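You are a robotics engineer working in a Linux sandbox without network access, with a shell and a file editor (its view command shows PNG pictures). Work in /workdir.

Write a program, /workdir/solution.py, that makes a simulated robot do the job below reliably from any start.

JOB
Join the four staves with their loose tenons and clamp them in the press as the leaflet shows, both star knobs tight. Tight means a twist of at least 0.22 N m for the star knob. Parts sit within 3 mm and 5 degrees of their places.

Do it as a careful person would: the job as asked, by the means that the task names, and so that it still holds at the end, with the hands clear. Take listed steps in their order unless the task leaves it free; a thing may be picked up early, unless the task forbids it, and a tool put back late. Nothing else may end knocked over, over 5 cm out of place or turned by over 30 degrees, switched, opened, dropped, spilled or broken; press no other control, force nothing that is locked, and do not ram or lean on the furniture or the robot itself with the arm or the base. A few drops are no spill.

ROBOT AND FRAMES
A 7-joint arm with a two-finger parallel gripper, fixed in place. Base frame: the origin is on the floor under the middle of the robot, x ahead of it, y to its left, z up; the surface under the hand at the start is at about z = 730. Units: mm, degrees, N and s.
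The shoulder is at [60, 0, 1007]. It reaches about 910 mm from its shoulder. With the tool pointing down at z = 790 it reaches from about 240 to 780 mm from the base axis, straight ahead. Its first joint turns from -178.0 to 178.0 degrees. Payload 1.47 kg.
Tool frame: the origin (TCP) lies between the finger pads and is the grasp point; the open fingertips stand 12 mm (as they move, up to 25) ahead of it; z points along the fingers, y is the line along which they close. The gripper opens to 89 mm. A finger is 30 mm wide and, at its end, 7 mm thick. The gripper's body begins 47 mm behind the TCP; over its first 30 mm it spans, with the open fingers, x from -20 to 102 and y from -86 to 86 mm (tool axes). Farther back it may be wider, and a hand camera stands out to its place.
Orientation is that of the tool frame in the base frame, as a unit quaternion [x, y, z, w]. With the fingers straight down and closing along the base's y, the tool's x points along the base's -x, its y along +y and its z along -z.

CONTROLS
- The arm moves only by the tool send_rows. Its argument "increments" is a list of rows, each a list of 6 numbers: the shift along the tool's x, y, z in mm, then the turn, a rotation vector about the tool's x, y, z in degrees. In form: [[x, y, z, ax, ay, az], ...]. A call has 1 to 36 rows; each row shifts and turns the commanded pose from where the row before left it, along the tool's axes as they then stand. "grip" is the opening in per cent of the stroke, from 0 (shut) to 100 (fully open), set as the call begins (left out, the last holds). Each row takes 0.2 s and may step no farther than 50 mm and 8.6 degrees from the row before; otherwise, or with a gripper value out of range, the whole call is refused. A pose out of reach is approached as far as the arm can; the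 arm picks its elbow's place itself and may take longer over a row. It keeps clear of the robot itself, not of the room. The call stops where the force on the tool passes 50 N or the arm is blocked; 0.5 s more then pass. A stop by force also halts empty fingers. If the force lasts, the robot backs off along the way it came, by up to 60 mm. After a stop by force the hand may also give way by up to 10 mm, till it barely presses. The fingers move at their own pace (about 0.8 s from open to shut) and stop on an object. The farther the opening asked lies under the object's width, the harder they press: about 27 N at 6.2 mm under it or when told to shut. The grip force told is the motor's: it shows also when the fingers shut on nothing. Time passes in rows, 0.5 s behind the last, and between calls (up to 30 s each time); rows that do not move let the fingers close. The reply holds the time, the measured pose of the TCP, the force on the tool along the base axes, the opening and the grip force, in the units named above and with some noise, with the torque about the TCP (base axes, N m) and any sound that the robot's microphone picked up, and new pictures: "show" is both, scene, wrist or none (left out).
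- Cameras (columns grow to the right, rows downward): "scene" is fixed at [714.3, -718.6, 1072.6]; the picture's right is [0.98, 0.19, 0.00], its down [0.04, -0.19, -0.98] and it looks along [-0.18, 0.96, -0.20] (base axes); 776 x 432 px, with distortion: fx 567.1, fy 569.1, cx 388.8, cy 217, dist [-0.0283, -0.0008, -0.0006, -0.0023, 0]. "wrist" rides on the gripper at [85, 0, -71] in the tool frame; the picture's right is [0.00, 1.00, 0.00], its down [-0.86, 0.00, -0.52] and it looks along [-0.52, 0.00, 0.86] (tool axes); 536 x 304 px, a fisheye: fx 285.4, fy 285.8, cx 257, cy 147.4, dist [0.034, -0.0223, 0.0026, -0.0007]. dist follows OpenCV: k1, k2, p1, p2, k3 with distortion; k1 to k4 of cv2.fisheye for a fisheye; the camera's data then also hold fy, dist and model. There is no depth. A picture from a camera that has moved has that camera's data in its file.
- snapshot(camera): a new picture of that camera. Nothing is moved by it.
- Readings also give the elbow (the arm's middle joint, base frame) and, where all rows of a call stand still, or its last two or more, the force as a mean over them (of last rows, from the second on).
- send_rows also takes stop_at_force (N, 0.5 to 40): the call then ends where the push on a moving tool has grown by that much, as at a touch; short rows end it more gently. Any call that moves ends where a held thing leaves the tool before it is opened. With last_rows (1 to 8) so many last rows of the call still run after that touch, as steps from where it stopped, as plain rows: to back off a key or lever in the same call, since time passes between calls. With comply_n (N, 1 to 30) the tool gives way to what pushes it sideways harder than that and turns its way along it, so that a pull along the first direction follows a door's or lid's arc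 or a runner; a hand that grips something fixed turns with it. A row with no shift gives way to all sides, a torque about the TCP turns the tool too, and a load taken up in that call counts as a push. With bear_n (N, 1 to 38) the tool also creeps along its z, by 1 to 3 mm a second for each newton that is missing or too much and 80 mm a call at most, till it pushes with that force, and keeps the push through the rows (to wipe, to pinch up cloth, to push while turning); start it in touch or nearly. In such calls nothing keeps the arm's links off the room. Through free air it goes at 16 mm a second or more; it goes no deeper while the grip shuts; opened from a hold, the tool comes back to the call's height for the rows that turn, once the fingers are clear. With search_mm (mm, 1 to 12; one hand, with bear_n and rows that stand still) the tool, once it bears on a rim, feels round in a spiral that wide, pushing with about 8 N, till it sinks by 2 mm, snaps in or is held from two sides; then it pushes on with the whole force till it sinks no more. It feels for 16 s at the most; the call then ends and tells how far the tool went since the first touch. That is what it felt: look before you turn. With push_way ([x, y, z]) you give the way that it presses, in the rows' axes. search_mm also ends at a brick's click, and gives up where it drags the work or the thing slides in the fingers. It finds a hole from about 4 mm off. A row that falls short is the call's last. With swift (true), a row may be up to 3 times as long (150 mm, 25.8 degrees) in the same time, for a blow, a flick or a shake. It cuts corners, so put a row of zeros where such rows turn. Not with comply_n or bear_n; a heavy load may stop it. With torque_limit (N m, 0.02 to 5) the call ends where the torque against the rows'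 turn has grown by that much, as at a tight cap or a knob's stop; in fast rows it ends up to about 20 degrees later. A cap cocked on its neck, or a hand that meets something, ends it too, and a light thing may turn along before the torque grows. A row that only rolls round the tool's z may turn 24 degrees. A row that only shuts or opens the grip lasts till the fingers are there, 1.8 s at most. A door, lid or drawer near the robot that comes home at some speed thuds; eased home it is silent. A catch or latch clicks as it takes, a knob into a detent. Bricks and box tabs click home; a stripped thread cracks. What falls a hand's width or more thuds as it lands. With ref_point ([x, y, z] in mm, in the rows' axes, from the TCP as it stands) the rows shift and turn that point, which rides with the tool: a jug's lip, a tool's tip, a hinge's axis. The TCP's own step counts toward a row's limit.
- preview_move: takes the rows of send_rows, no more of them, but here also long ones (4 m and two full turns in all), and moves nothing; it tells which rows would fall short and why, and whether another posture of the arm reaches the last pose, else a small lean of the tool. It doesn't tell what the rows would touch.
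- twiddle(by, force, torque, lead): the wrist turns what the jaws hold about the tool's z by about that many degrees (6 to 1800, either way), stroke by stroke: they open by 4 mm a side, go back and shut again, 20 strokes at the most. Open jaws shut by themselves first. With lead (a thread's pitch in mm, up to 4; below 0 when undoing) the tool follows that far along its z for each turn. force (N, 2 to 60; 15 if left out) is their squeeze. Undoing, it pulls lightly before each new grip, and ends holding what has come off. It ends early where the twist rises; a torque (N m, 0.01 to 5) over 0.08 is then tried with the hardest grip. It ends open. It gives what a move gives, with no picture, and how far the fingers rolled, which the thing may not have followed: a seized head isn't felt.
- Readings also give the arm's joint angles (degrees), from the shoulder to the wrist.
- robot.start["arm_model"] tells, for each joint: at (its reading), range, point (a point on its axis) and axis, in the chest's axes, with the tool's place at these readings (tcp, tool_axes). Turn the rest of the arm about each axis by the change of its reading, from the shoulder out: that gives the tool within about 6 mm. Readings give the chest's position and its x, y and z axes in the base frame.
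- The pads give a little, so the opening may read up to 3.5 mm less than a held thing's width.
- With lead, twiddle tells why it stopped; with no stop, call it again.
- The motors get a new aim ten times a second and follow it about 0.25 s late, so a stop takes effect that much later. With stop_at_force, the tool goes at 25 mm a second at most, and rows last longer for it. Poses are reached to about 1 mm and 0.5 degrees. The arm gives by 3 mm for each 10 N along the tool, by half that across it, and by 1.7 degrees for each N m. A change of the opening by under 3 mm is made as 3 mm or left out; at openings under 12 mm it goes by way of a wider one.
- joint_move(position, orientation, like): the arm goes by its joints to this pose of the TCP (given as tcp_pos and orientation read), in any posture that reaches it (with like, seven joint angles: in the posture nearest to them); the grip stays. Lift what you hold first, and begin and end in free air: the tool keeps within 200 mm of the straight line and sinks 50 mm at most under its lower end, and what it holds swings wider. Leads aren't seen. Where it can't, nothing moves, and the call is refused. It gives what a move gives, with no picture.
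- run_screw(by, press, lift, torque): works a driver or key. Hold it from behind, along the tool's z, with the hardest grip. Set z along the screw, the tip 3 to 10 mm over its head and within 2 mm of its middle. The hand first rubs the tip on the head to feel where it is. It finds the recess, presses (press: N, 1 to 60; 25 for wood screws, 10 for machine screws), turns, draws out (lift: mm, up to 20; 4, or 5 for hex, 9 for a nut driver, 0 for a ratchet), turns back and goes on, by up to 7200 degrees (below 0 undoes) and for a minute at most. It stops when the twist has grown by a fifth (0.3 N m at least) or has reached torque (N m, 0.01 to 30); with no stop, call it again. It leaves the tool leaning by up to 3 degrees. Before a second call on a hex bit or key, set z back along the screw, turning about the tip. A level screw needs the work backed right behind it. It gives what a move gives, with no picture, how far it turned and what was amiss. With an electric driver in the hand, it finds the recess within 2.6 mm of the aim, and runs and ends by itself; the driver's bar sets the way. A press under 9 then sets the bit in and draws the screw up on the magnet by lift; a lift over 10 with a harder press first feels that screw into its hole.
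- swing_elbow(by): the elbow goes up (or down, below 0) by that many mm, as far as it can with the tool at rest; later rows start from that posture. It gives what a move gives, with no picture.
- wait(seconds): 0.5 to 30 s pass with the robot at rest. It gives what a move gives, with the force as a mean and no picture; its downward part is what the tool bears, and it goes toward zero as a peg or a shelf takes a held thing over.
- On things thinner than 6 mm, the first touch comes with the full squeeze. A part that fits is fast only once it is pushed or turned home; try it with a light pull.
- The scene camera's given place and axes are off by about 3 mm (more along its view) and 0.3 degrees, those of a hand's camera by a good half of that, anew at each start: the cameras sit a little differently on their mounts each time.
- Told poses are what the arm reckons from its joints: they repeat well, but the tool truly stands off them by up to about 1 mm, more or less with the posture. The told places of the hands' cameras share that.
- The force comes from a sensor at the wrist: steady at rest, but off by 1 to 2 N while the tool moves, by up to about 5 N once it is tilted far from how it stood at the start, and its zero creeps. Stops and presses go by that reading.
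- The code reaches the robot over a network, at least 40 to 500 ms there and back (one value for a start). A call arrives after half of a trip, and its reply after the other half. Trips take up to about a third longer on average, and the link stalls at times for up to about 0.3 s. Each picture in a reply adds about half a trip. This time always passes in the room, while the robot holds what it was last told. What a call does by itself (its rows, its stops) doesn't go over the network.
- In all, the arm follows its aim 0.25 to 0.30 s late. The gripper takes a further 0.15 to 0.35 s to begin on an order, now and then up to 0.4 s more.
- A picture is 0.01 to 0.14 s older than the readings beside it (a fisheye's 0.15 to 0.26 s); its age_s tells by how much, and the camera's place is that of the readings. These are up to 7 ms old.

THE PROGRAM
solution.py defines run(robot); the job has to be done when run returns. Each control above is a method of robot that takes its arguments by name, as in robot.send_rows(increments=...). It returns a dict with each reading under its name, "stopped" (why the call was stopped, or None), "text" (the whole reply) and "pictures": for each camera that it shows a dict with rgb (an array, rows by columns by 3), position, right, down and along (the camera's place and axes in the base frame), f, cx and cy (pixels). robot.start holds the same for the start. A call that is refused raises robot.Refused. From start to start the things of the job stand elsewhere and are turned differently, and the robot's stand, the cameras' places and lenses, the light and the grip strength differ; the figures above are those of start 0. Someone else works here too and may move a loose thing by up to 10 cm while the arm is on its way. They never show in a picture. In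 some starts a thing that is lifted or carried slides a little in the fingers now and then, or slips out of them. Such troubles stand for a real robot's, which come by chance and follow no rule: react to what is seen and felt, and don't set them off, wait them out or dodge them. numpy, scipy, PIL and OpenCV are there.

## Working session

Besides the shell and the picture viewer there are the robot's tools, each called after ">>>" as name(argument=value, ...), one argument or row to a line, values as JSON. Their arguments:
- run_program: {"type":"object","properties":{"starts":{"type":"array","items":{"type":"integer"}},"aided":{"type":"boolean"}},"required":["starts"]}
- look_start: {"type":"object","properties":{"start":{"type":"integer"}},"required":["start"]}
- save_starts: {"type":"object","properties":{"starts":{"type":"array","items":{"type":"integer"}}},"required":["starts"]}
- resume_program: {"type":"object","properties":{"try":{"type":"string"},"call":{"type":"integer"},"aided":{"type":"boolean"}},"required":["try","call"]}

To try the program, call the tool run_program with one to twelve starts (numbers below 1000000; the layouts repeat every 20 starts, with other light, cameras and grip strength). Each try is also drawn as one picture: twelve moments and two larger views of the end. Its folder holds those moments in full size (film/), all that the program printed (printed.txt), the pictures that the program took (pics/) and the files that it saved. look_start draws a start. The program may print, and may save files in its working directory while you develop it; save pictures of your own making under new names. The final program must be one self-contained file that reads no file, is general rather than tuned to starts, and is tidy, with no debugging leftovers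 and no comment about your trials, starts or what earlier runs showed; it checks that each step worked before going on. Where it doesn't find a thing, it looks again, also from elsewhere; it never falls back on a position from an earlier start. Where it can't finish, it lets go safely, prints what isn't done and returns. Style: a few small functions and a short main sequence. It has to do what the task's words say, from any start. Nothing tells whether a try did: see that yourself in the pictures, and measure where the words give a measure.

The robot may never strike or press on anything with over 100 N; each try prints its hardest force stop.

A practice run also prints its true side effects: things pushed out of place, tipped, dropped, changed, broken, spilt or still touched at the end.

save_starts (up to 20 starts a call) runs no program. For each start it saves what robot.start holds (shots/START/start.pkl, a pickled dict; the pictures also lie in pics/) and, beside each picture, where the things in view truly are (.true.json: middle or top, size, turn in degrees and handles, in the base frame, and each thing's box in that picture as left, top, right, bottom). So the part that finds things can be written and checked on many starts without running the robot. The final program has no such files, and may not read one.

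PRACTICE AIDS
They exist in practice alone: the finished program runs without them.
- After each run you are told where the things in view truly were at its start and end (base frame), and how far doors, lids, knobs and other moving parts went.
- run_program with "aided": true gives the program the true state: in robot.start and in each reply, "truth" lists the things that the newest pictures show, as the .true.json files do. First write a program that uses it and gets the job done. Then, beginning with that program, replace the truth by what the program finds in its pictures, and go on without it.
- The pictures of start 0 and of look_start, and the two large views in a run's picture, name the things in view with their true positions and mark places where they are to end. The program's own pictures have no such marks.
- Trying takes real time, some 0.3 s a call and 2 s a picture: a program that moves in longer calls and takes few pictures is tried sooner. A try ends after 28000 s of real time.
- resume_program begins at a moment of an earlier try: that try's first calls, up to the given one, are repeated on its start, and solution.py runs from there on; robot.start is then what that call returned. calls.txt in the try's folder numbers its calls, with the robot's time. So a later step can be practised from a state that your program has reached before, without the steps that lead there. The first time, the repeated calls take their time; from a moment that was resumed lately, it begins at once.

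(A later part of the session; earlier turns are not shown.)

View /workdir/tmp/a.png

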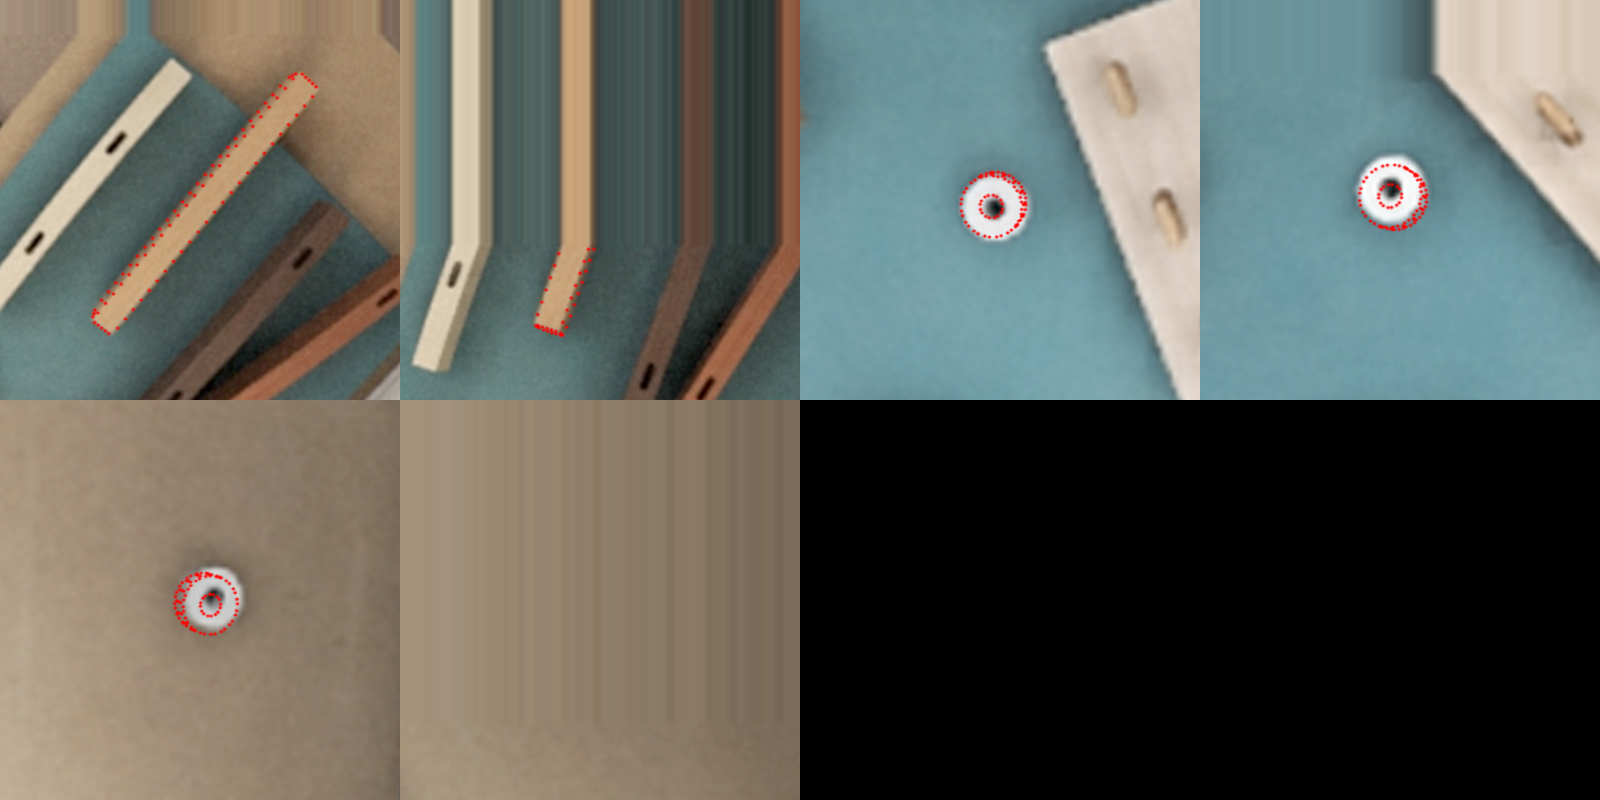

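```bash
cd /workdir; wc -l src/*.py; cat src/a_geometry.py src/b_parts.py
```

```text
   87 src/a_geometry.py
  125 src/b_parts.py
   90 src/c_vision.py
  164 src/d_find.py
  117 src/e_arm.py
  105 src/f_plan.py
  114 src/g_look.py
  166 src/h_work.py
  968 total
"""Stack four staves with loose tenons in the panel press; clamp them with bar, spacers and knobs.

Poses are 4x4 matrices in the base frame (mm, degrees). A thing's own frame lies in the middle
of its top face, with x along its length and z up.
"""
from copy import copy
from dataclasses import dataclass
from itertools import product
from typing import NamedTuple

import cv2
import numpy as np
from numpy.linalg import inv, norm
from scipy.spatial.transform import Rotation


class Trouble(Exception):
    """A step did not work out."""


def expect(condition, complaint):
    if not condition:
        raise Trouble(complaint)


# ---------------------------------------------------------------- geometry

def rigid(rotation, position):
    pose = np.eye(4)
    pose[:3, :3], pose[:3, 3] = rotation, position
    return pose


def frame(x=0, y=0, z=0, yaw=0, pitch=0, roll=0):
    return rigid(Rotation.from_euler("ZYX", [yaw, pitch, roll], degrees=True).as_matrix(), [x, y, z])


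def from_row(row):
    """The pose for a shift and a rotation vector."""
    return rigid(cv2.Rodrigues(np.radians(row[3:]))[0], row[:3])


def to_row(pose):
    return np.r_[pose[:3, 3], Rotation.from_matrix(pose[:3, :3]).as_rotvec(degrees=True)]


def apply(pose, points):
    return points @ pose[:3, :3].T + pose[:3, 3]


def raised(pose, height):
    return frame(z=height) @ pose


def apart(pose, other):
    return norm((pose - other)[:3, 3])


def unit(vectors):
    return vectors / (norm(vectors, axis=-1, keepdims=True) + 1e-9)


def heading(vector):
    return np.degrees(np.arctan2(vector[1], vector[0]))


def tilt(pose):
    return np.degrees(np.arccos(np.clip(pose[2, 2], -1, 1)))


def lattice(*spans, spacing=9):
    """Points that fill a box, given its span along each axis."""
    return np.array(list(product(*(np.linspace(a, b, 2 + int(abs(b - a) / spacing)) for a, b in spans))))


def rectangle(length, width):
    return np.array([[1, -1], [1, 1], [-1, 1], [-1, -1]]) * [length / 2, width / 2]


def circle(diameter, sides=16, lobes=0):
    angle = np.arange(sides) * 2 * np.pi / sides
    return (diameter / 2 + lobes * np.cos(6 * angle))[:, None] * np.c_[np.cos(angle), np.sin(angle)]


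def oblong(length, width):
    end = circle(width, 8)[[6, 7, 0, 1, 2]] + [(length - width) / 2, 0]
    return np.r_[end, -end]


# ---------------------------------------------------------------- the parts and the job

def prism_edges(outline, wall):
    """Samples on the edges of an upright prism: point, tangent and the normals of both faces."""
    up, samples = np.array([0, 0, 1.0]), []
    corners = np.c_[outline, np.zeros(len(outline))]
    for before, corner, after in zip(np.roll(corners, 1, 0), corners, np.roll(corners, -1, 0)):
        along, count = unit(after - corner), max(1, int(norm(after - corner) ** 0.6))
        side, last_side = np.cross(along, up), np.cross(unit(corner - before), up)
        tops = corner + np.outer((np.arange(count) + 0.8) / (count + 0.6), after - corner)
        samples += [[top, along, up, side if wall else up] for top in tops]
        if wall:
            samples += [[top - wall * up, along, -up, side] for top in tops]
            samples += [[corner - share * wall * up, up, last_side, side] for share in (0.25, 0.5, 0.75)]
    return np.array(samples)


def moved_edges(pose, edges):
    return edges @ pose[:3, :3].T + np.r_[pose[None, :3, 3], np.zeros((3, 3))]


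class Shape:
    """A prism with holes in its top and bottom faces.

    colour: log brightness, log red/green and log green/blue, all against those of the mat.
    wall: how much of the height shows as a side wall. bite: how far the fingers reach down it.
    extras: further solid boxes, as (middle, size).
    """

    def __init__(self, outline, height, colour, holes=(), holes_below=(), wall=None, bite=0, extras=()):
        self.outline, self.height, self.colour, self.bite = outline, height, np.float32(colour), bite
        self.length, self.width = np.ptp(outline, axis=0)
        self.round, self.long = self.length < 1.2 * self.width, self.length > 200
        self.holes, self.holes_below, self.wall = holes, holes_below, wall or height
        self.edges = np.concatenate([prism_edges(outline, self.wall), *(prism_edges(hole, 0) for hole in holes),
                                     *(moved_edges(self.face(2), prism_edges(hole, 0)) for hole in holes_below)])
        self.boxes = [((0, 0, -height / 2), (self.length, self.width, height)), *extras]

    def face(self, quarter):
        """The frame of the top (0), the bottom (2) or a side (1, 3), with z pointing out of it."""
        return frame(z=-self.height / 2, roll=90 * quarter) @ frame(z=(self.height, self.width)[quarter % 2] / 2)

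    def joined(self, *others):
        """This shape with others set on it, each given as (shape, pose)."""
        whole = copy(self)
        for shape, pose in others:
            whole.edges = np.r_[whole.edges, moved_edges(pose, shape.edges)]
            whole.boxes = whole.boxes + [(apply(pose, np.array(middle)), size) for middle, size in shape.boxes]
        return whole

    def points(self):
        return np.r_[self.edges[:, 0], [[0, 0, -self.height]]]


def pair(outline, x):
    return [outline + [x, 0], outline - [x, 0]] if x else []


def stave(height, mortises_above, mortises_below, colour):
    mortise = oblong(20.6, 6.6)
    return Shape(rectangle(228, 18), height, colour, pair(mortise, mortises_above), pair(mortise, mortises_below), bite=22)


def star_knob(colour):
    star = Shape(circle(37, 36, lobes=2.4), 13, colour, [BORE], bite=15)
    knob = star.joined((Shape(circle(18, 12), 10, colour, (), [BORE]), frame(z=-13)))
    knob.height = 23
    return knob


ROD_X, ROD_HEIGHT, BORE = 138, 185, circle(9.4, 8)
RODS_AND_FEET = [((x, 0, ROD_HEIGHT / 2), (8, 8, ROD_HEIGHT)) for x in (-ROD_X, ROD_X)] + [((0, 0, -36), (280, 150, 12))]
SHAPES = {
    "mat": Shape(rectangle(860, 330), 10, (0, 0, 0), extras=[((0, 0, -60), (3000, 3000, 100))]),
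    "leaflet": Shape(rectangle(420, 297), 100, (0.7, 0.41, 0.09), wall=0.5, extras=[((0, 0, 0), (420, 297, 8))]),
    "press": Shape(rectangle(320, 80), 42, (0.63, 0.56, 0.30), [rectangle(228.8, 18.8)], wall=30, extras=RODS_AND_FEET),
    "block": Shape(rectangle(150, 90), 17, (0.53, 0.51, 0.20)),
    "walnut": stave(42, 70, 0, (-0.24, 0.65, 0.22)),
    "maple": stave(34, 45, 70, (0.87, 0.43, 0.17)),
    "cherry": stave(36, 80, 45, (0.06, 0.92, 0.40)),
    "beech": stave(38, 0, 80, (0.58, 0.60, 0.37)),
    "bar": Shape(rectangle(320, 32), 22, (0.35, 0.61, 0.45), *[pair(circle(10.6, 8), ROD_X)] * 2, bite=17),
    "tenon": Shape(oblong(20, 6), 30, (0.34, 0.60, 0.31), bite=12.5),
    "spacer": Shape(circle(24), 10, (0.74, 0.40, 0.07), [BORE], [BORE], bite=7.5),
    "knob": star_knob((-0.58, 0.37, 0.02)),
}
EITHER_WAY_UP = {"bar", "tenon", "spacer"}
SOCKETS = [frame(x, y, 18) for x in (-50, 0, 50) for y in (-24, 24)]


@dataclass(eq=False)
class Thing:
    name: str
    pose: np.ndarray
    base: "Thing" = None
    fitted: bool = False

    @property
    def shape(self):
        return SHAPES[self.name]


class Step(NamedTuple):
    """A part's top ends at (x, 0, z) of the thing it goes on; it engages `lead` mm above that."""
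    part: str
    on: str
    x: float
    z: float
    lead: float


JOB = [
    Step("walnut", "press", 0, 30, 12),
    *(Step("tenon", "walnut", x, 15, 15) for x in (-70, 70)),
    Step("maple", "walnut", 0, 34, 15),
    *(Step("tenon", "maple", x, 15, 15) for x in (-45, 45)),
    Step("cherry", "maple", 0, 36, 15),
    *(Step("tenon", "cherry", x, 15, 15) for x in (-80, 80)),
    Step("beech", "cherry", 0, 38, 15),
    Step("bar", "press", 0, 160, 47),
    *(Step("spacer", "press", x, 170, 25) for x in (-ROD_X, ROD_X)),
    *(Step("knob", "press", x, 201, 7) for x in (-ROD_X, ROD_X)),
]
```

```bash
cd /workdir; cat src/c_vision.py src/d_find.py
```

```text
# ---------------------------------------------------------------- fitting shapes to pictures

class View:
    """A wrist picture in colours relative to the mat's, with what the hand hides blanked out."""

    def __init__(self, picture, hidden, mount):
        self.lens = picture
        axes = np.transpose([picture[key] for key in ("right", "down", "along")])
        self.camera = rigid(axes, picture["position"]) @ mount
        self.image = cv2.GaussianBlur(picture["rgb"].astype(np.float32), (0, 0), 0.6) + 10
        teal = self.image[..., 1:].min(2) > 1.35 * self.image[..., 0]
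        self.shows_mat = teal.mean() > 0.02
        self.image /= np.median(self.image[teal], 0) if self.shows_mat else np.float32([66, 99, 105])
        for points in hidden:
            hull = cv2.convexHull(np.int32(self.pixels(apply(inv(self.camera), points)).round()))
            cv2.fillConvexPoly(self.image, hull, (np.nan,) * 3)

    def pixels(self, points):
        """Fisheye projection of points given in the camera's frame."""
        angle = np.arctan2(norm(points[..., :2], axis=-1), points[..., 2])
        radius = angle * np.polyval([*self.lens["dist"][3::-1], 1], angle ** 2)
        scale, centre = [self.lens["f"], self.lens["fy"]], [self.lens["cx"], self.lens["cy"]]
        return np.float32(unit(points[..., :2]) * radius[..., None] * scale + centre)

    def sample(self, points):
        return cv2.remap(self.image, self.pixels(points), None, cv2.INTER_LINEAR, borderValue=(np.nan,) * 3)


def strongest_steps(colours, places, reach):
    """For rows of colours sampled at half-pixel places: where each row's edge is, and how clear (0 to 1)."""
    slope = norm(colours[:, 2:] - colours[:, :-2], axis=2)
    before, here, after, places = slope[:, :-2], slope[:, 1:-1], slope[:, 2:], places[2:-2]
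    contrast = np.where((here >= before) & (here >= after), here / colours[:, 2:-2].mean(2), 0)
    best = np.arange(len(here)), (contrast / (contrast + 0.15) * np.exp(-0.7 * (places / reach) ** 2)).argmax(1)
    fraction = np.clip((after - before)[best] / ((2 * here - before - after)[best] + 1e-6), -1, 1)
    return places[best[1]] + fraction / 4, contrast[best] ** 2 / (contrast[best] ** 2 + 0.1 ** 2)


def unblocked(points, eye, boxes):
    """Which points are seen from the eye past all the boxes."""
    middles, sizes = np.array(boxes).transpose(1, 0, 2)[:, :, None]
    ends = [(middles + side * (sizes / 2 - 1) - points) / (eye - points + 1e-9) for side in (-1, 1)]
    return np.all(np.maximum(np.minimum(*ends).max(2), 0) > np.maximum(*ends).min(2), axis=0)


def edge_offsets(view, shape, pose, reach):
    """Search across the visible edges of a thing, whose pose is given in the camera's frame.

    Returns for each sample the offset of the edge in pixels, its clarity, and how that offset
    answers to a small move of the thing (6 values) and of the camera (6 more).
    """
    points, tangents, *faces = shape.edges.transpose(1, 0, 2)
    rays = points - inv(pose)[:3, 3]
    facing = sum((rays * face).sum(1) < 0 for face in faces)
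    shown = (facing == 1) | (facing == 2) & (np.abs(tangents[:, 2]) < 0.5)
    if len(shape.boxes) > 1:
        shown &= unblocked(points, inv(pose)[:3, 3], shape.boxes)
    points, across = points[shown], unit(np.cross(rays, tangents))[shown]
    pixel = norm(rays[shown], axis=1, keepdims=True) / view.lens["f"]
    places = np.arange(-reach - 1, reach + 1.1, 0.5)
    colours = view.sample(apply(pose, points[:, None] + (across * pixel)[:, None] * places[:, None]))
    seen = np.isfinite(colours).all((1, 2))
    turned = across @ pose[:3, :3].T
    answer = np.c_[across, np.radians(np.cross(points, across)),
                   -turned, -np.radians(np.cross(apply(pose, points), turned))] / pixel
    return *strongest_steps(colours[seen], places, reach), answer[seen]


def fit(views, shape, guess, spread, reaches=(6, 4, 3, 2, 2)):
    """Pull a shape's edges onto those in the views.

    spread: how far the guess (6 values) and the camera's mount (6 more, if given) may be off.
    Returns the share of the edges that were met, the pose, and the mount's correction.
    """
    free, change, prior = len(spread), np.zeros(12), np.diag(1 / np.square(spread))
    for reach in reaches:
        pose, mount = guess @ from_row(change[:6]), from_row(change[6:])
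        found = [edge_offsets(view, shape, inv(view.camera @ mount) @ pose, reach) for view in views]
        offset, clarity, answer = (np.concatenate(column) for column in zip(*found))
        answer, step = answer[:, :free], np.zeros(free)
        for width in reach * np.array([1, 0.5, 0.25, 0.2]):
            weighted = answer.T * clarity / (1 + ((offset - answer @ step) / width) ** 2) ** 2
            step = np.linalg.solve(weighted @ answer + prior, weighted @ offset - prior @ change[:free])
        change[:free] += step
    met = clarity * np.exp(-(offset - answer @ step) ** 2)
    sideways = unit(answer[:, :3])[:, :2] ** 2
    share = np.sqrt(np.prod(met @ sideways / (sideways.sum(0) + 1)))
    return share, guess @ from_row(change[:6]), from_row(change[6:])


# ---------------------------------------------------------------- finding things

TABLE_HEIGHT = 730
COLOUR_AXES = np.float32([[1 / 3, 1 / 3, 1 / 3], [1, -1, 0], [0, 1, -1]])


def best_of(scored):
    return max(scored, key=lambda entry: entry[0])[1]


def room(points, things, upward=4):
    """How far each point stays from the things; a gap above a thing counts `upward` times."""
    gaps = np.full(len(points), 1e3)
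    for thing in things:
        local = apply(inv(thing.pose), points)
        for middle, size in thing.shape.boxes:
            outside = np.maximum(np.abs(local - middle) - np.divide(size, 2), 0) * [1, 1, upward]
            gaps = np.minimum(gaps, norm(outside, axis=1))
    return gaps


def colour_map(views, colour, plane, span, cell):
    """A grid over a rectangle of a plane, and how well the views agree that it has this colour (0 to 1)."""
    points = apply(plane, np.dstack(np.meshgrid(*(np.arange(-side / 2, side / 2, cell) for side in span), [0])))
    total, weights = np.log(0.1) * 0.02, 0.02
    for view in views:
        seen = np.float32(apply(inv(view.camera), points))
        off = (np.log(view.sample(seen)) @ COLOUR_AXES.T - colour) / np.float32([0.25, 0.06, 0.06])
        likeness = np.log(0.1 + np.exp(-0.5 * (off ** 2).sum(2)))
        weight = np.isfinite(likeness) * (400 / norm(seen, axis=2)) ** 4
        total, weights = total + np.nan_to_num(likeness) * weight, weights + weight
    return points, np.float32(np.exp(total / weights) - 0.1)


def stand_out(picture, outline):
    """How far a face of this outline (in cells) would stand out from its surroundings, at each cell."""
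    half = int(np.abs(outline).max()) + 7
    face = np.zeros((2 * half + 1,) * 2, np.float32)
    cv2.fillPoly(face, [np.int32(16 * (outline + half))], 1, shift=4)
    rim = cv2.dilate(face, np.ones((9, 9))) - cv2.dilate(face, np.ones((3, 3)))
    inside, around = (cv2.filter2D(picture, -1, k / k.sum(), borderType=cv2.BORDER_CONSTANT) for k in (face, rim))
    return inside * (1 - around) ** 2


def spots(views, colour, outline, plane, span, allowed=lambda points: True, cell=3):
    """The likeliest places of a face with this colour and outline in a rectangle of a plane, as (score, pose)."""
    points, picture = colour_map(views, colour, plane, span, cell)
    length, width = np.ptp(outline, axis=0)
    yaws = [0] if length < 1.2 * width else np.arange(0, 180, 3)
    scores = np.array([stand_out(picture, outline @ frame(yaw=-yaw)[:2, :2] / cell) for yaw in yaws])
    best = (scores.max(0).ravel() * allowed(points.reshape(-1, 3))).reshape(picture.shape)
    enough = max(0.05, 0.4 * best.max())
    for _ in range(5):
        score, (column, row) = cv2.minMaxLoc(best)[1::2]
        if score > enough:
            yield score, rigid(plane[:3, :3], points[row, column]) @ frame(yaw=yaws[scores[:, row, column].argmax()])
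        cv2.circle(best, (column, row), int(max(length / 3, 30) / cell), 0, -1)


def ground(points, things):
    """The height of the upright things under each point."""
    heights = np.zeros(len(points))
    for thing in things:
        local = apply(inv(thing.pose), points)
        for middle, size in thing.shape.boxes if tilt(thing.pose) < 5 else ():
            over = np.all(np.abs(local - middle)[:, :2] < np.divide(size[:2], 2) - 2, axis=1)
            heights = np.maximum(heights, over * (thing.pose[2, 3] + middle[2] + size[2] / 2))
    return heights


def set_down(shape, middle, level):
    """The pose of a shape whose middle has this place and turn, once it has sunk onto a level or onto levels per point."""
    pose = middle @ frame(z=shape.height / 2)
    return raised(pose, np.max(level - apply(pose, shape.points())[:, 2]))


def ring_guesses(shape, spot, others):
    """The ways in which a spacer or a knob may rest at a spot: flat, leaning, on its rim or on its back."""
    ways = [(0, 0)] + [(yaw, lean) for yaw in range(0, 360, 30) for lean in (44, 90)]
    phases = {0: (0,), 44: (0,), 90: (0,)}
    if shape is SHAPES["knob"]:
        ways, phases = ways + [(0, 180)], {0: (0, 20, 40), 44: (0, 30), 90: (30,), 180: (0, 20, 40)}
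    levels = np.unique(ground(apply(spot, np.c_[circle(shape.length + 8), np.zeros(16)]), others))
    return [set_down(shape, spot @ frame(yaw=yaw, pitch=lean) @ frame(yaw=phase), level)
            for yaw, lean in ways for phase in phases[lean] for level in levels[:2]]


def bar_guesses(shape, spot, roll, others):
    """The ways in which an oblong thing may rest near a spot: level, or with one end up on something."""
    def on_ground(middle):
        return set_down(shape, middle, ground(apply(middle @ frame(z=shape.height / 2), shape.points()), others))

    leans = np.arange(-15, 16, 1.5) if shape.long and shape.bite else (0,)
    reach = np.array([-8, 0, 8]) * (1 if shape.length > 100 else 0.4)
    return [min((on_ground(spot @ frame(x, 0.6 * y, pitch=lean, roll=roll)) for lean in leans),
                key=lambda pose: pose[2, 3] - pose[2, 2] * shape.height / 2) for x, y in product(reach, reach)]


def lies_flat(pose):
    return np.abs(pose[2, :3]).max() > np.cos(np.radians(1.2))


def refit(views, shape, guess):
    """(share of edges met, pose) of a thing near a guess; what lies flat stays so."""
    up = np.abs(guess[2, :3]).round()
    spread = np.r_[4 - 3.5 * up, 0.001 + 8 * up] if lies_flat(guess) else [4, 4, 4, 6, 6, 8]
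    return fit(views, shape, guess, spread)[:2]


def nearest(views, pose, count=3):
    return sorted(views, key=lambda view: apart(view.camera, pose))[:count]


def find(views, name, others, around=None, lifts=(0,)):
    """(share of edges met, pose) of a thing that is none of the others, anywhere by the mat or around a pose.

    lifts: how far above the mat it may lie.
    """
    shape, mat = SHAPES[name], others[0]
    plane, span = mat.pose @ frame(0, 90, -4), (1200, 660)
    if around is not None:
        plane[:2, 3], span = around[:2, 3], (shape.length + 300,) * 2
    postures = [(0, shape.outline, shape.height)] * (name != "tenon")
    if shape.bite and not shape.round:
        postures.append((90, rectangle(shape.length, shape.height), shape.width))

    def allowed(points):
        free = [room(points + [0, 0, rise], others[1:], 1) > 0.4 * shape.width for rise in (6, 90)]
        return np.all(free, axis=0) & (apply(inv(mat.pose), points)[:, 1] > -200)

    found = [(0, (0, None))]
    for (roll, outline, height), lift in product(postures, lifts):
        for score, spot in spots(views, shape.colour, outline, raised(plane, height + lift), span, allowed):
            for guess in ring_guesses(shape, spot, others) if shape.round else bar_guesses(shape, spot, roll, others):
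                met, pose = refit(nearest(views, spot), shape, guess)
                points = apply(pose, shape.points())
                if abs(np.min(points[:, 2] - ground(points, others))) < 3 and lies_flat(guess) == lies_flat(pose):
                    found.append((met * score ** 0.3 * (1 if tilt(pose) < 1 else 0.93), (met, pose)))
    return best_of(found)


def find_mat(views):
    """The mat, with its y pointing away from the robot."""
    shape, fits = SHAPES["mat"], []
    for _, spot in spots(views, shape.colour, shape.outline, frame(300, 0, TABLE_HEIGHT + shape.height), (1600, 2000), cell=10):
        spot = spot @ frame(yaw=180 * (spot[:2, 1] @ spot[:2, 3] < 0))
        fits += [fit(views, shape, spot @ frame(x, y, yaw=yaw), [15, 15, 0.3, 0.001, 0.001, 3], (12, 8, 5, 3, 2))
                 for x, y, yaw in product((-12, 0, 12), (-8, 8), (-1.5, 1.5))]
    expect(fits, "the mat is not in sight")
    return Thing("mat", best_of(fits))


def find_leaflet(views, mat):
    """The leaflet that leans behind the mat, found by where its paper begins: a list of one thing, or none."""
    shape = SHAPES["leaflet"]
    points, paper = colour_map(views, shape.colour, mat.pose @ frame(0, 240, -8), (1400, 240), 3)
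    strip = cv2.blur(paper, (int(shape.length / 3), 6), borderType=cv2.BORDER_CONSTANT)
    score, (column, row) = cv2.minMaxLoc(strip[6:] - 2 * strip[:-6])[1::2]
    foot = rigid(mat.pose[:3, :3], points[row + 3, column])
    fits = [fit(views, shape, foot @ frame(x, roll=63) @ frame(y=shape.width / 2), [20, 3, 5, 0.3, 0.1, 1], (10, 7, 5, 3, 2))
            for x in range(-30, 31, 15)]
    return [Thing("leaflet", best_of(fits))] if score > 0.08 else []
```

```bash
cd /workdir; cat src/e_arm.py src/f_plan.py
```

```text
# ---------------------------------------------------------------- the arm and its hand

SHOULDER = np.array([60, 0, 0])
STROKE = 89
STILL = [0.0] * 6


def fingertip(opening):
    return 25 - 13 * (opening / STROKE) ** 3


def hand_points(opening):
    """Points that fill the fingers, their links, the gripper's body and the camera, in the tool's frame."""
    gap, tip = opening / 2, fingertip(opening)
    half = [((-15, 15), (gap, gap + 7), (tip - 13, tip)), ((-15, 15), (gap, gap + 14), (-12, tip - 13)),
            ((-15, 15), (gap, gap + 20), (-22, -12)), ((-15, 15), (gap, gap + 32), (-32, -20)),
            ((-15, 15), (0, 52 + 0.39 * opening), (-75, -32)), ((-35, 35), (0, 50), (-150, -45)),
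            ((-56, -35), (0, 18), (-120, -82)), ((72, 108), (0, 18), (-100, -62))]
    points = np.concatenate([lattice(*spans) for spans in half])
    return np.r_[points, points * [1, -1, 1]]


class Arm:
    """The robot, with its latest readings, the pose it was last told, and the part in its hand."""

    def __init__(self, robot):
        self.robot, self.model = robot, {key: np.array(value) for key, value in robot.start["arm_model"].items()}
        self.chest = rigid(np.transpose(robot.start["chest axes"]), robot.start["chest position"])
        self.mount, self.part, self.hold = np.eye(4), None, None
        self.read(robot.start)
        self.aim = self.pose

    def read(self, reply):
        self.pose = rigid(Rotation.from_quat(reply["orientation"]).as_matrix(), reply["tcp_pos"])
        self.opening, self.stopped, self.moment = reply["opening"], reply["stopped"], np.array(reply["moment"])
        self.angles = np.array(reply["joint angles"])
        if self.stopped:
            self.aim = self.pose
        if self.part:
            self.part.pose = self.pose @ inv(self.hold)
            if "left the tool" in (self.stopped or "") or self.opening < 0.6 * self.part.shape.width:
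                name, self.part = self.part.name, None
                raise Trouble(f"the {name} slipped out of the fingers")

    def load(self):
        """Points that fill the held part, in the tool's frame."""
        return apply(inv(self.hold), self.part.shape.points()) if self.part else np.zeros((0, 3))

    def chain(self, angles):
        """The tool's pose at these joint angles, and a point and the direction of each joint's axis."""
        pose, points, axes = self.chest, [], []
        for point, axis, turn in zip(self.model["point"], self.model["axis"], angles - self.model["at"]):
            points.append(apply(pose, point))
            axes.append(pose[:3, :3] @ axis)
            spin = cv2.Rodrigues(axis * np.radians(turn))[0]
            pose = pose @ rigid(spin, point - spin @ point)
        return pose @ rigid(self.model["tool_axes"].T, self.model["tcp"]), np.array(points), np.array(axes)

    def solve(self, goal):
        """Joint angles for a pose, with the elbow up and well short of stretched; None if there are none."""
        azimuth = heading(goal[:3, 3] - SHOULDER)
        angles = np.array([azimuth, 10, 0, 100, 0, 60, (azimuth - heading(goal[:, 1]) + 90) % 360 - 180])
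        free, (low, high) = [0, 1, 3, 4, 5, 6], self.model["range"].T
        for _ in range(25):
            pose, points, axes = self.chain(angles)
            error = np.r_[(goal - pose)[:3, 3], 200 * cv2.Rodrigues(goal[:3, :3] @ pose[:3, :3].T)[0].ravel()]
            if norm(error) < 0.5:
                angles[6] = (angles[6] + 180) % 360 - 180
                return angles if angles[3] > 36 and np.all((low + 3 < angles) & (angles < high - 3)) else None
            slopes = np.c_[np.cross(axes, pose[:3, 3] - points), 200 * axes][free]
            step = np.degrees(np.linalg.solve(slopes @ slopes.T + 25 * np.eye(6), slopes @ error))
            angles[free] += step * min(1, 20 / np.abs(step).max())
        return None

    def send(self, rows, **options):
        self.read(self.robot.send_rows(increments=np.array(rows).tolist(), **options))

    def glide(self, *poses, step=50, turn=8, **options):
        """Go through the poses in straight lines, in one call."""
        rows = []
        for pose in poses:
            change = to_row(inv(self.aim) @ pose)
            count = int(max(norm(change[:3]) / step, norm(change[3:]) / turn)) + 1
            way = [from_row(change * index / count) for index in range(count + 1)]
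            rows += [to_row(inv(here) @ there) for here, there in zip(way, way[1:])]
            self.aim = pose
        self.send(rows + [STILL], **options)

    def go(self, *poses, **options):
        """Glide through free air and make sure of the last pose."""
        self.glide(*poses, **options)
        if not self.stopped and apart(self.pose, poses[-1]) > 1.5:
            self.aim = self.pose
            self.glide(poses[-1], **options)
        expect(not self.stopped and apart(self.pose, poses[-1]) < 4, "the hand was held up on its way")

    def swing(self, goal):
        """Go by the joints, high over the table."""
        angles = self.solve(goal)
        expect(angles is not None, "a place is out of reach")
        turn = Rotation.from_matrix(goal[:3, :3]).as_quat()
        self.aim = goal
        self.read(self.robot.joint_move(position=goal[:3, 3].tolist(), orientation=turn.tolist(), like=angles.tolist()))
        expect(apart(self.pose, goal) < 10, "the arm was held up on its way")

    def grip(self, opening):
        self.send([STILL], grip=min(100, 100 * opening / STROKE))

    def look(self):
        self.read(self.robot.wait(seconds=0.5))
        finger = lattice((-17, 17), (self.opening / 2 - 1, self.opening / 2 + 22), (-45, fingertip(self.opening) + 2))
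        hidden = [apply(self.pose, finger * [1, side, 1]) for side in (1, -1)]
        if self.part:
            hidden.append(apply(self.pose, self.load() * [1, 1.2, 1]))
        return View(self.robot.snapshot(camera="wrist")["pictures"]["wrist"], hidden, self.mount)


# ---------------------------------------------------------------- planning grasps

TRAVEL_HEIGHT = 1025
STRAIGHT_LIFT = 60


class Grasp(NamedTuple):
    """The tool's pose in the frame of a part that is first turned by `twist`, which leaves it looking the same."""
    cost: float
    twist: float
    hold: np.ndarray
    width: float
    opening: float


def grasps(shape):
    """The ways to take a part between the fingers, the plainest first."""
    if shape.round:
        ways = product(range(0, 360, 30), (0, 10, -10, 20, -20, 30, -30, 45, 55, 65, 75), (0, 7, -7), (0,), (1, 0.7))
    elif shape is SHAPES["tenon"]:
        ways = product((0, 180), (0, 8, -8, 16, -16, 24, 32), (0,), (0,), (1,))
    else:
        ways = product((0, 180), (0, 8, -8, 16, -16, 24, 32), (0, 20, 40), (0, 8, -8), (1,))
    found = []
    for (twist, lean, shift, roll, depth), spare in product(ways, (22, 11)):
        side, width = -1 if lean < 0 else 1, np.ptp(shape.outline @ frame(yaw=twist)[:2, 1])
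        corner = frame(side * max(-2, 15 - abs(lean) / 3) + shift, 0, -shape.bite * depth, roll=roll) @ frame(pitch=180 + lean)
        cost = abs(lean) / 4 + 25 * abs(shift) / shape.length + abs(roll) + 20 * (1 - depth) + 4 * (spare < 20)
        cost += 30 * (width > shape.width + 2)
        found.append(Grasp(cost, twist, corner @ frame(15 * side, 0, -fingertip(width)), width, width + spare))
    return sorted(found, key=lambda grasp: grasp.cost)


def squared(hold):
    """A hold once the closing jaws have centred the part and turned its sides flat against them."""
    return frame(hold[0, 3], 0, hold[2, 3], pitch=np.degrees(np.arctan2(hold[0, 2], hold[2, 2])))


def drawn_in(arm, pose):
    """The pose, moved toward the robot as far as it takes to reach it."""
    inward = unit((SHOULDER - pose[:3, 3])[:2])
    poses = (frame(*inward * shift) @ pose for shift in range(0, 300, 20))
    return next((near for near in poses if arm.solve(near) is not None), pose)


def way_up(arm, tool, load):
    """Poses that lead from the tool's up to where hand and load clear everything on the table."""
    rise = TRAVEL_HEIGHT - apply(tool, np.r_[hand_points(0), load])[:, 2].min()
    heights = np.linspace(STRAIGHT_LIFT, max(rise, STRAIGHT_LIFT), 4)
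    return [raised(tool, STRAIGHT_LIFT)] + [drawn_in(arm, raised(tool, height)) for height in heights[1:]]


def crowding(arm, tool, points, things):
    """How close things come to the arm and to points that ride on the tool; infinite if there is no room."""
    angles = arm.solve(tool)
    if angles is None:
        return np.inf
    joints = arm.chain(angles)[1]
    limbs = np.r_[np.linspace(joints[3], joints[5], 8), np.linspace(joints[6], apply(tool, np.array([0, 0, -247])), 4)]
    points = apply(tool, points)
    from_robot = norm((points - SHOULDER)[:, :2], axis=1).min() - 80
    gap = min(room(points, things).min(), room(limbs, things, 1).min() - 58, from_robot)
    return np.inf if gap < 2 else max(0, 30 / gap - 3) + max(0, 52 - angles[3]) / 4


def awkwardness(arm, tool, opening, part, hold, things):
    """The cost of taking or leaving a part with the tool at a pose, the way up from there included."""
    cost = crowding(arm, tool, hand_points(opening), things)
    if cost < np.inf:
        load = apply(inv(hold), part.shape.points())
        first, *rest = way_up(arm, tool, load)
        loaded = np.r_[hand_points(opening), load[:0 if part.shape.round or part.name == "bar" else None]]
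        cost += max(crowding(arm, first, hand_points(opening), things), *(crowding(arm, pose, loaded, things) for pose in rest))
    return cost


def release_opening(shape):
    return shape.width + 14


def easiest_goal(arm, part, hold, goals, things):
    """(cost, pose) of the goal at which a held part is left most easily; the first that is plain wins."""
    best = np.inf, None
    for goal in goals:
        cost = awkwardness(arm, goal @ hold, release_opening(part.shape), part, hold, things)
        best = min(best, (cost, goal), key=lambda entry: entry[0])
        if cost < 0.5:
            break
    return best


def easiest_grasp(arm, part, choices, goals, things):
    """The grasp with which a part is best taken and brought to one of the goals, or None."""
    lowest, best = np.inf, None
    for grasp in choices:
        if grasp.cost < lowest:
            tool = part.pose @ frame(yaw=grasp.twist) @ grasp.hold
            cost = grasp.cost + awkwardness(arm, tool, grasp.opening, part, grasp.hold, things)
            if cost < lowest:
                cost += easiest_goal(arm, part, squared(grasp.hold), goals, things)[0]
            if cost < lowest:
                lowest, best = cost, grasp
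    return best
```

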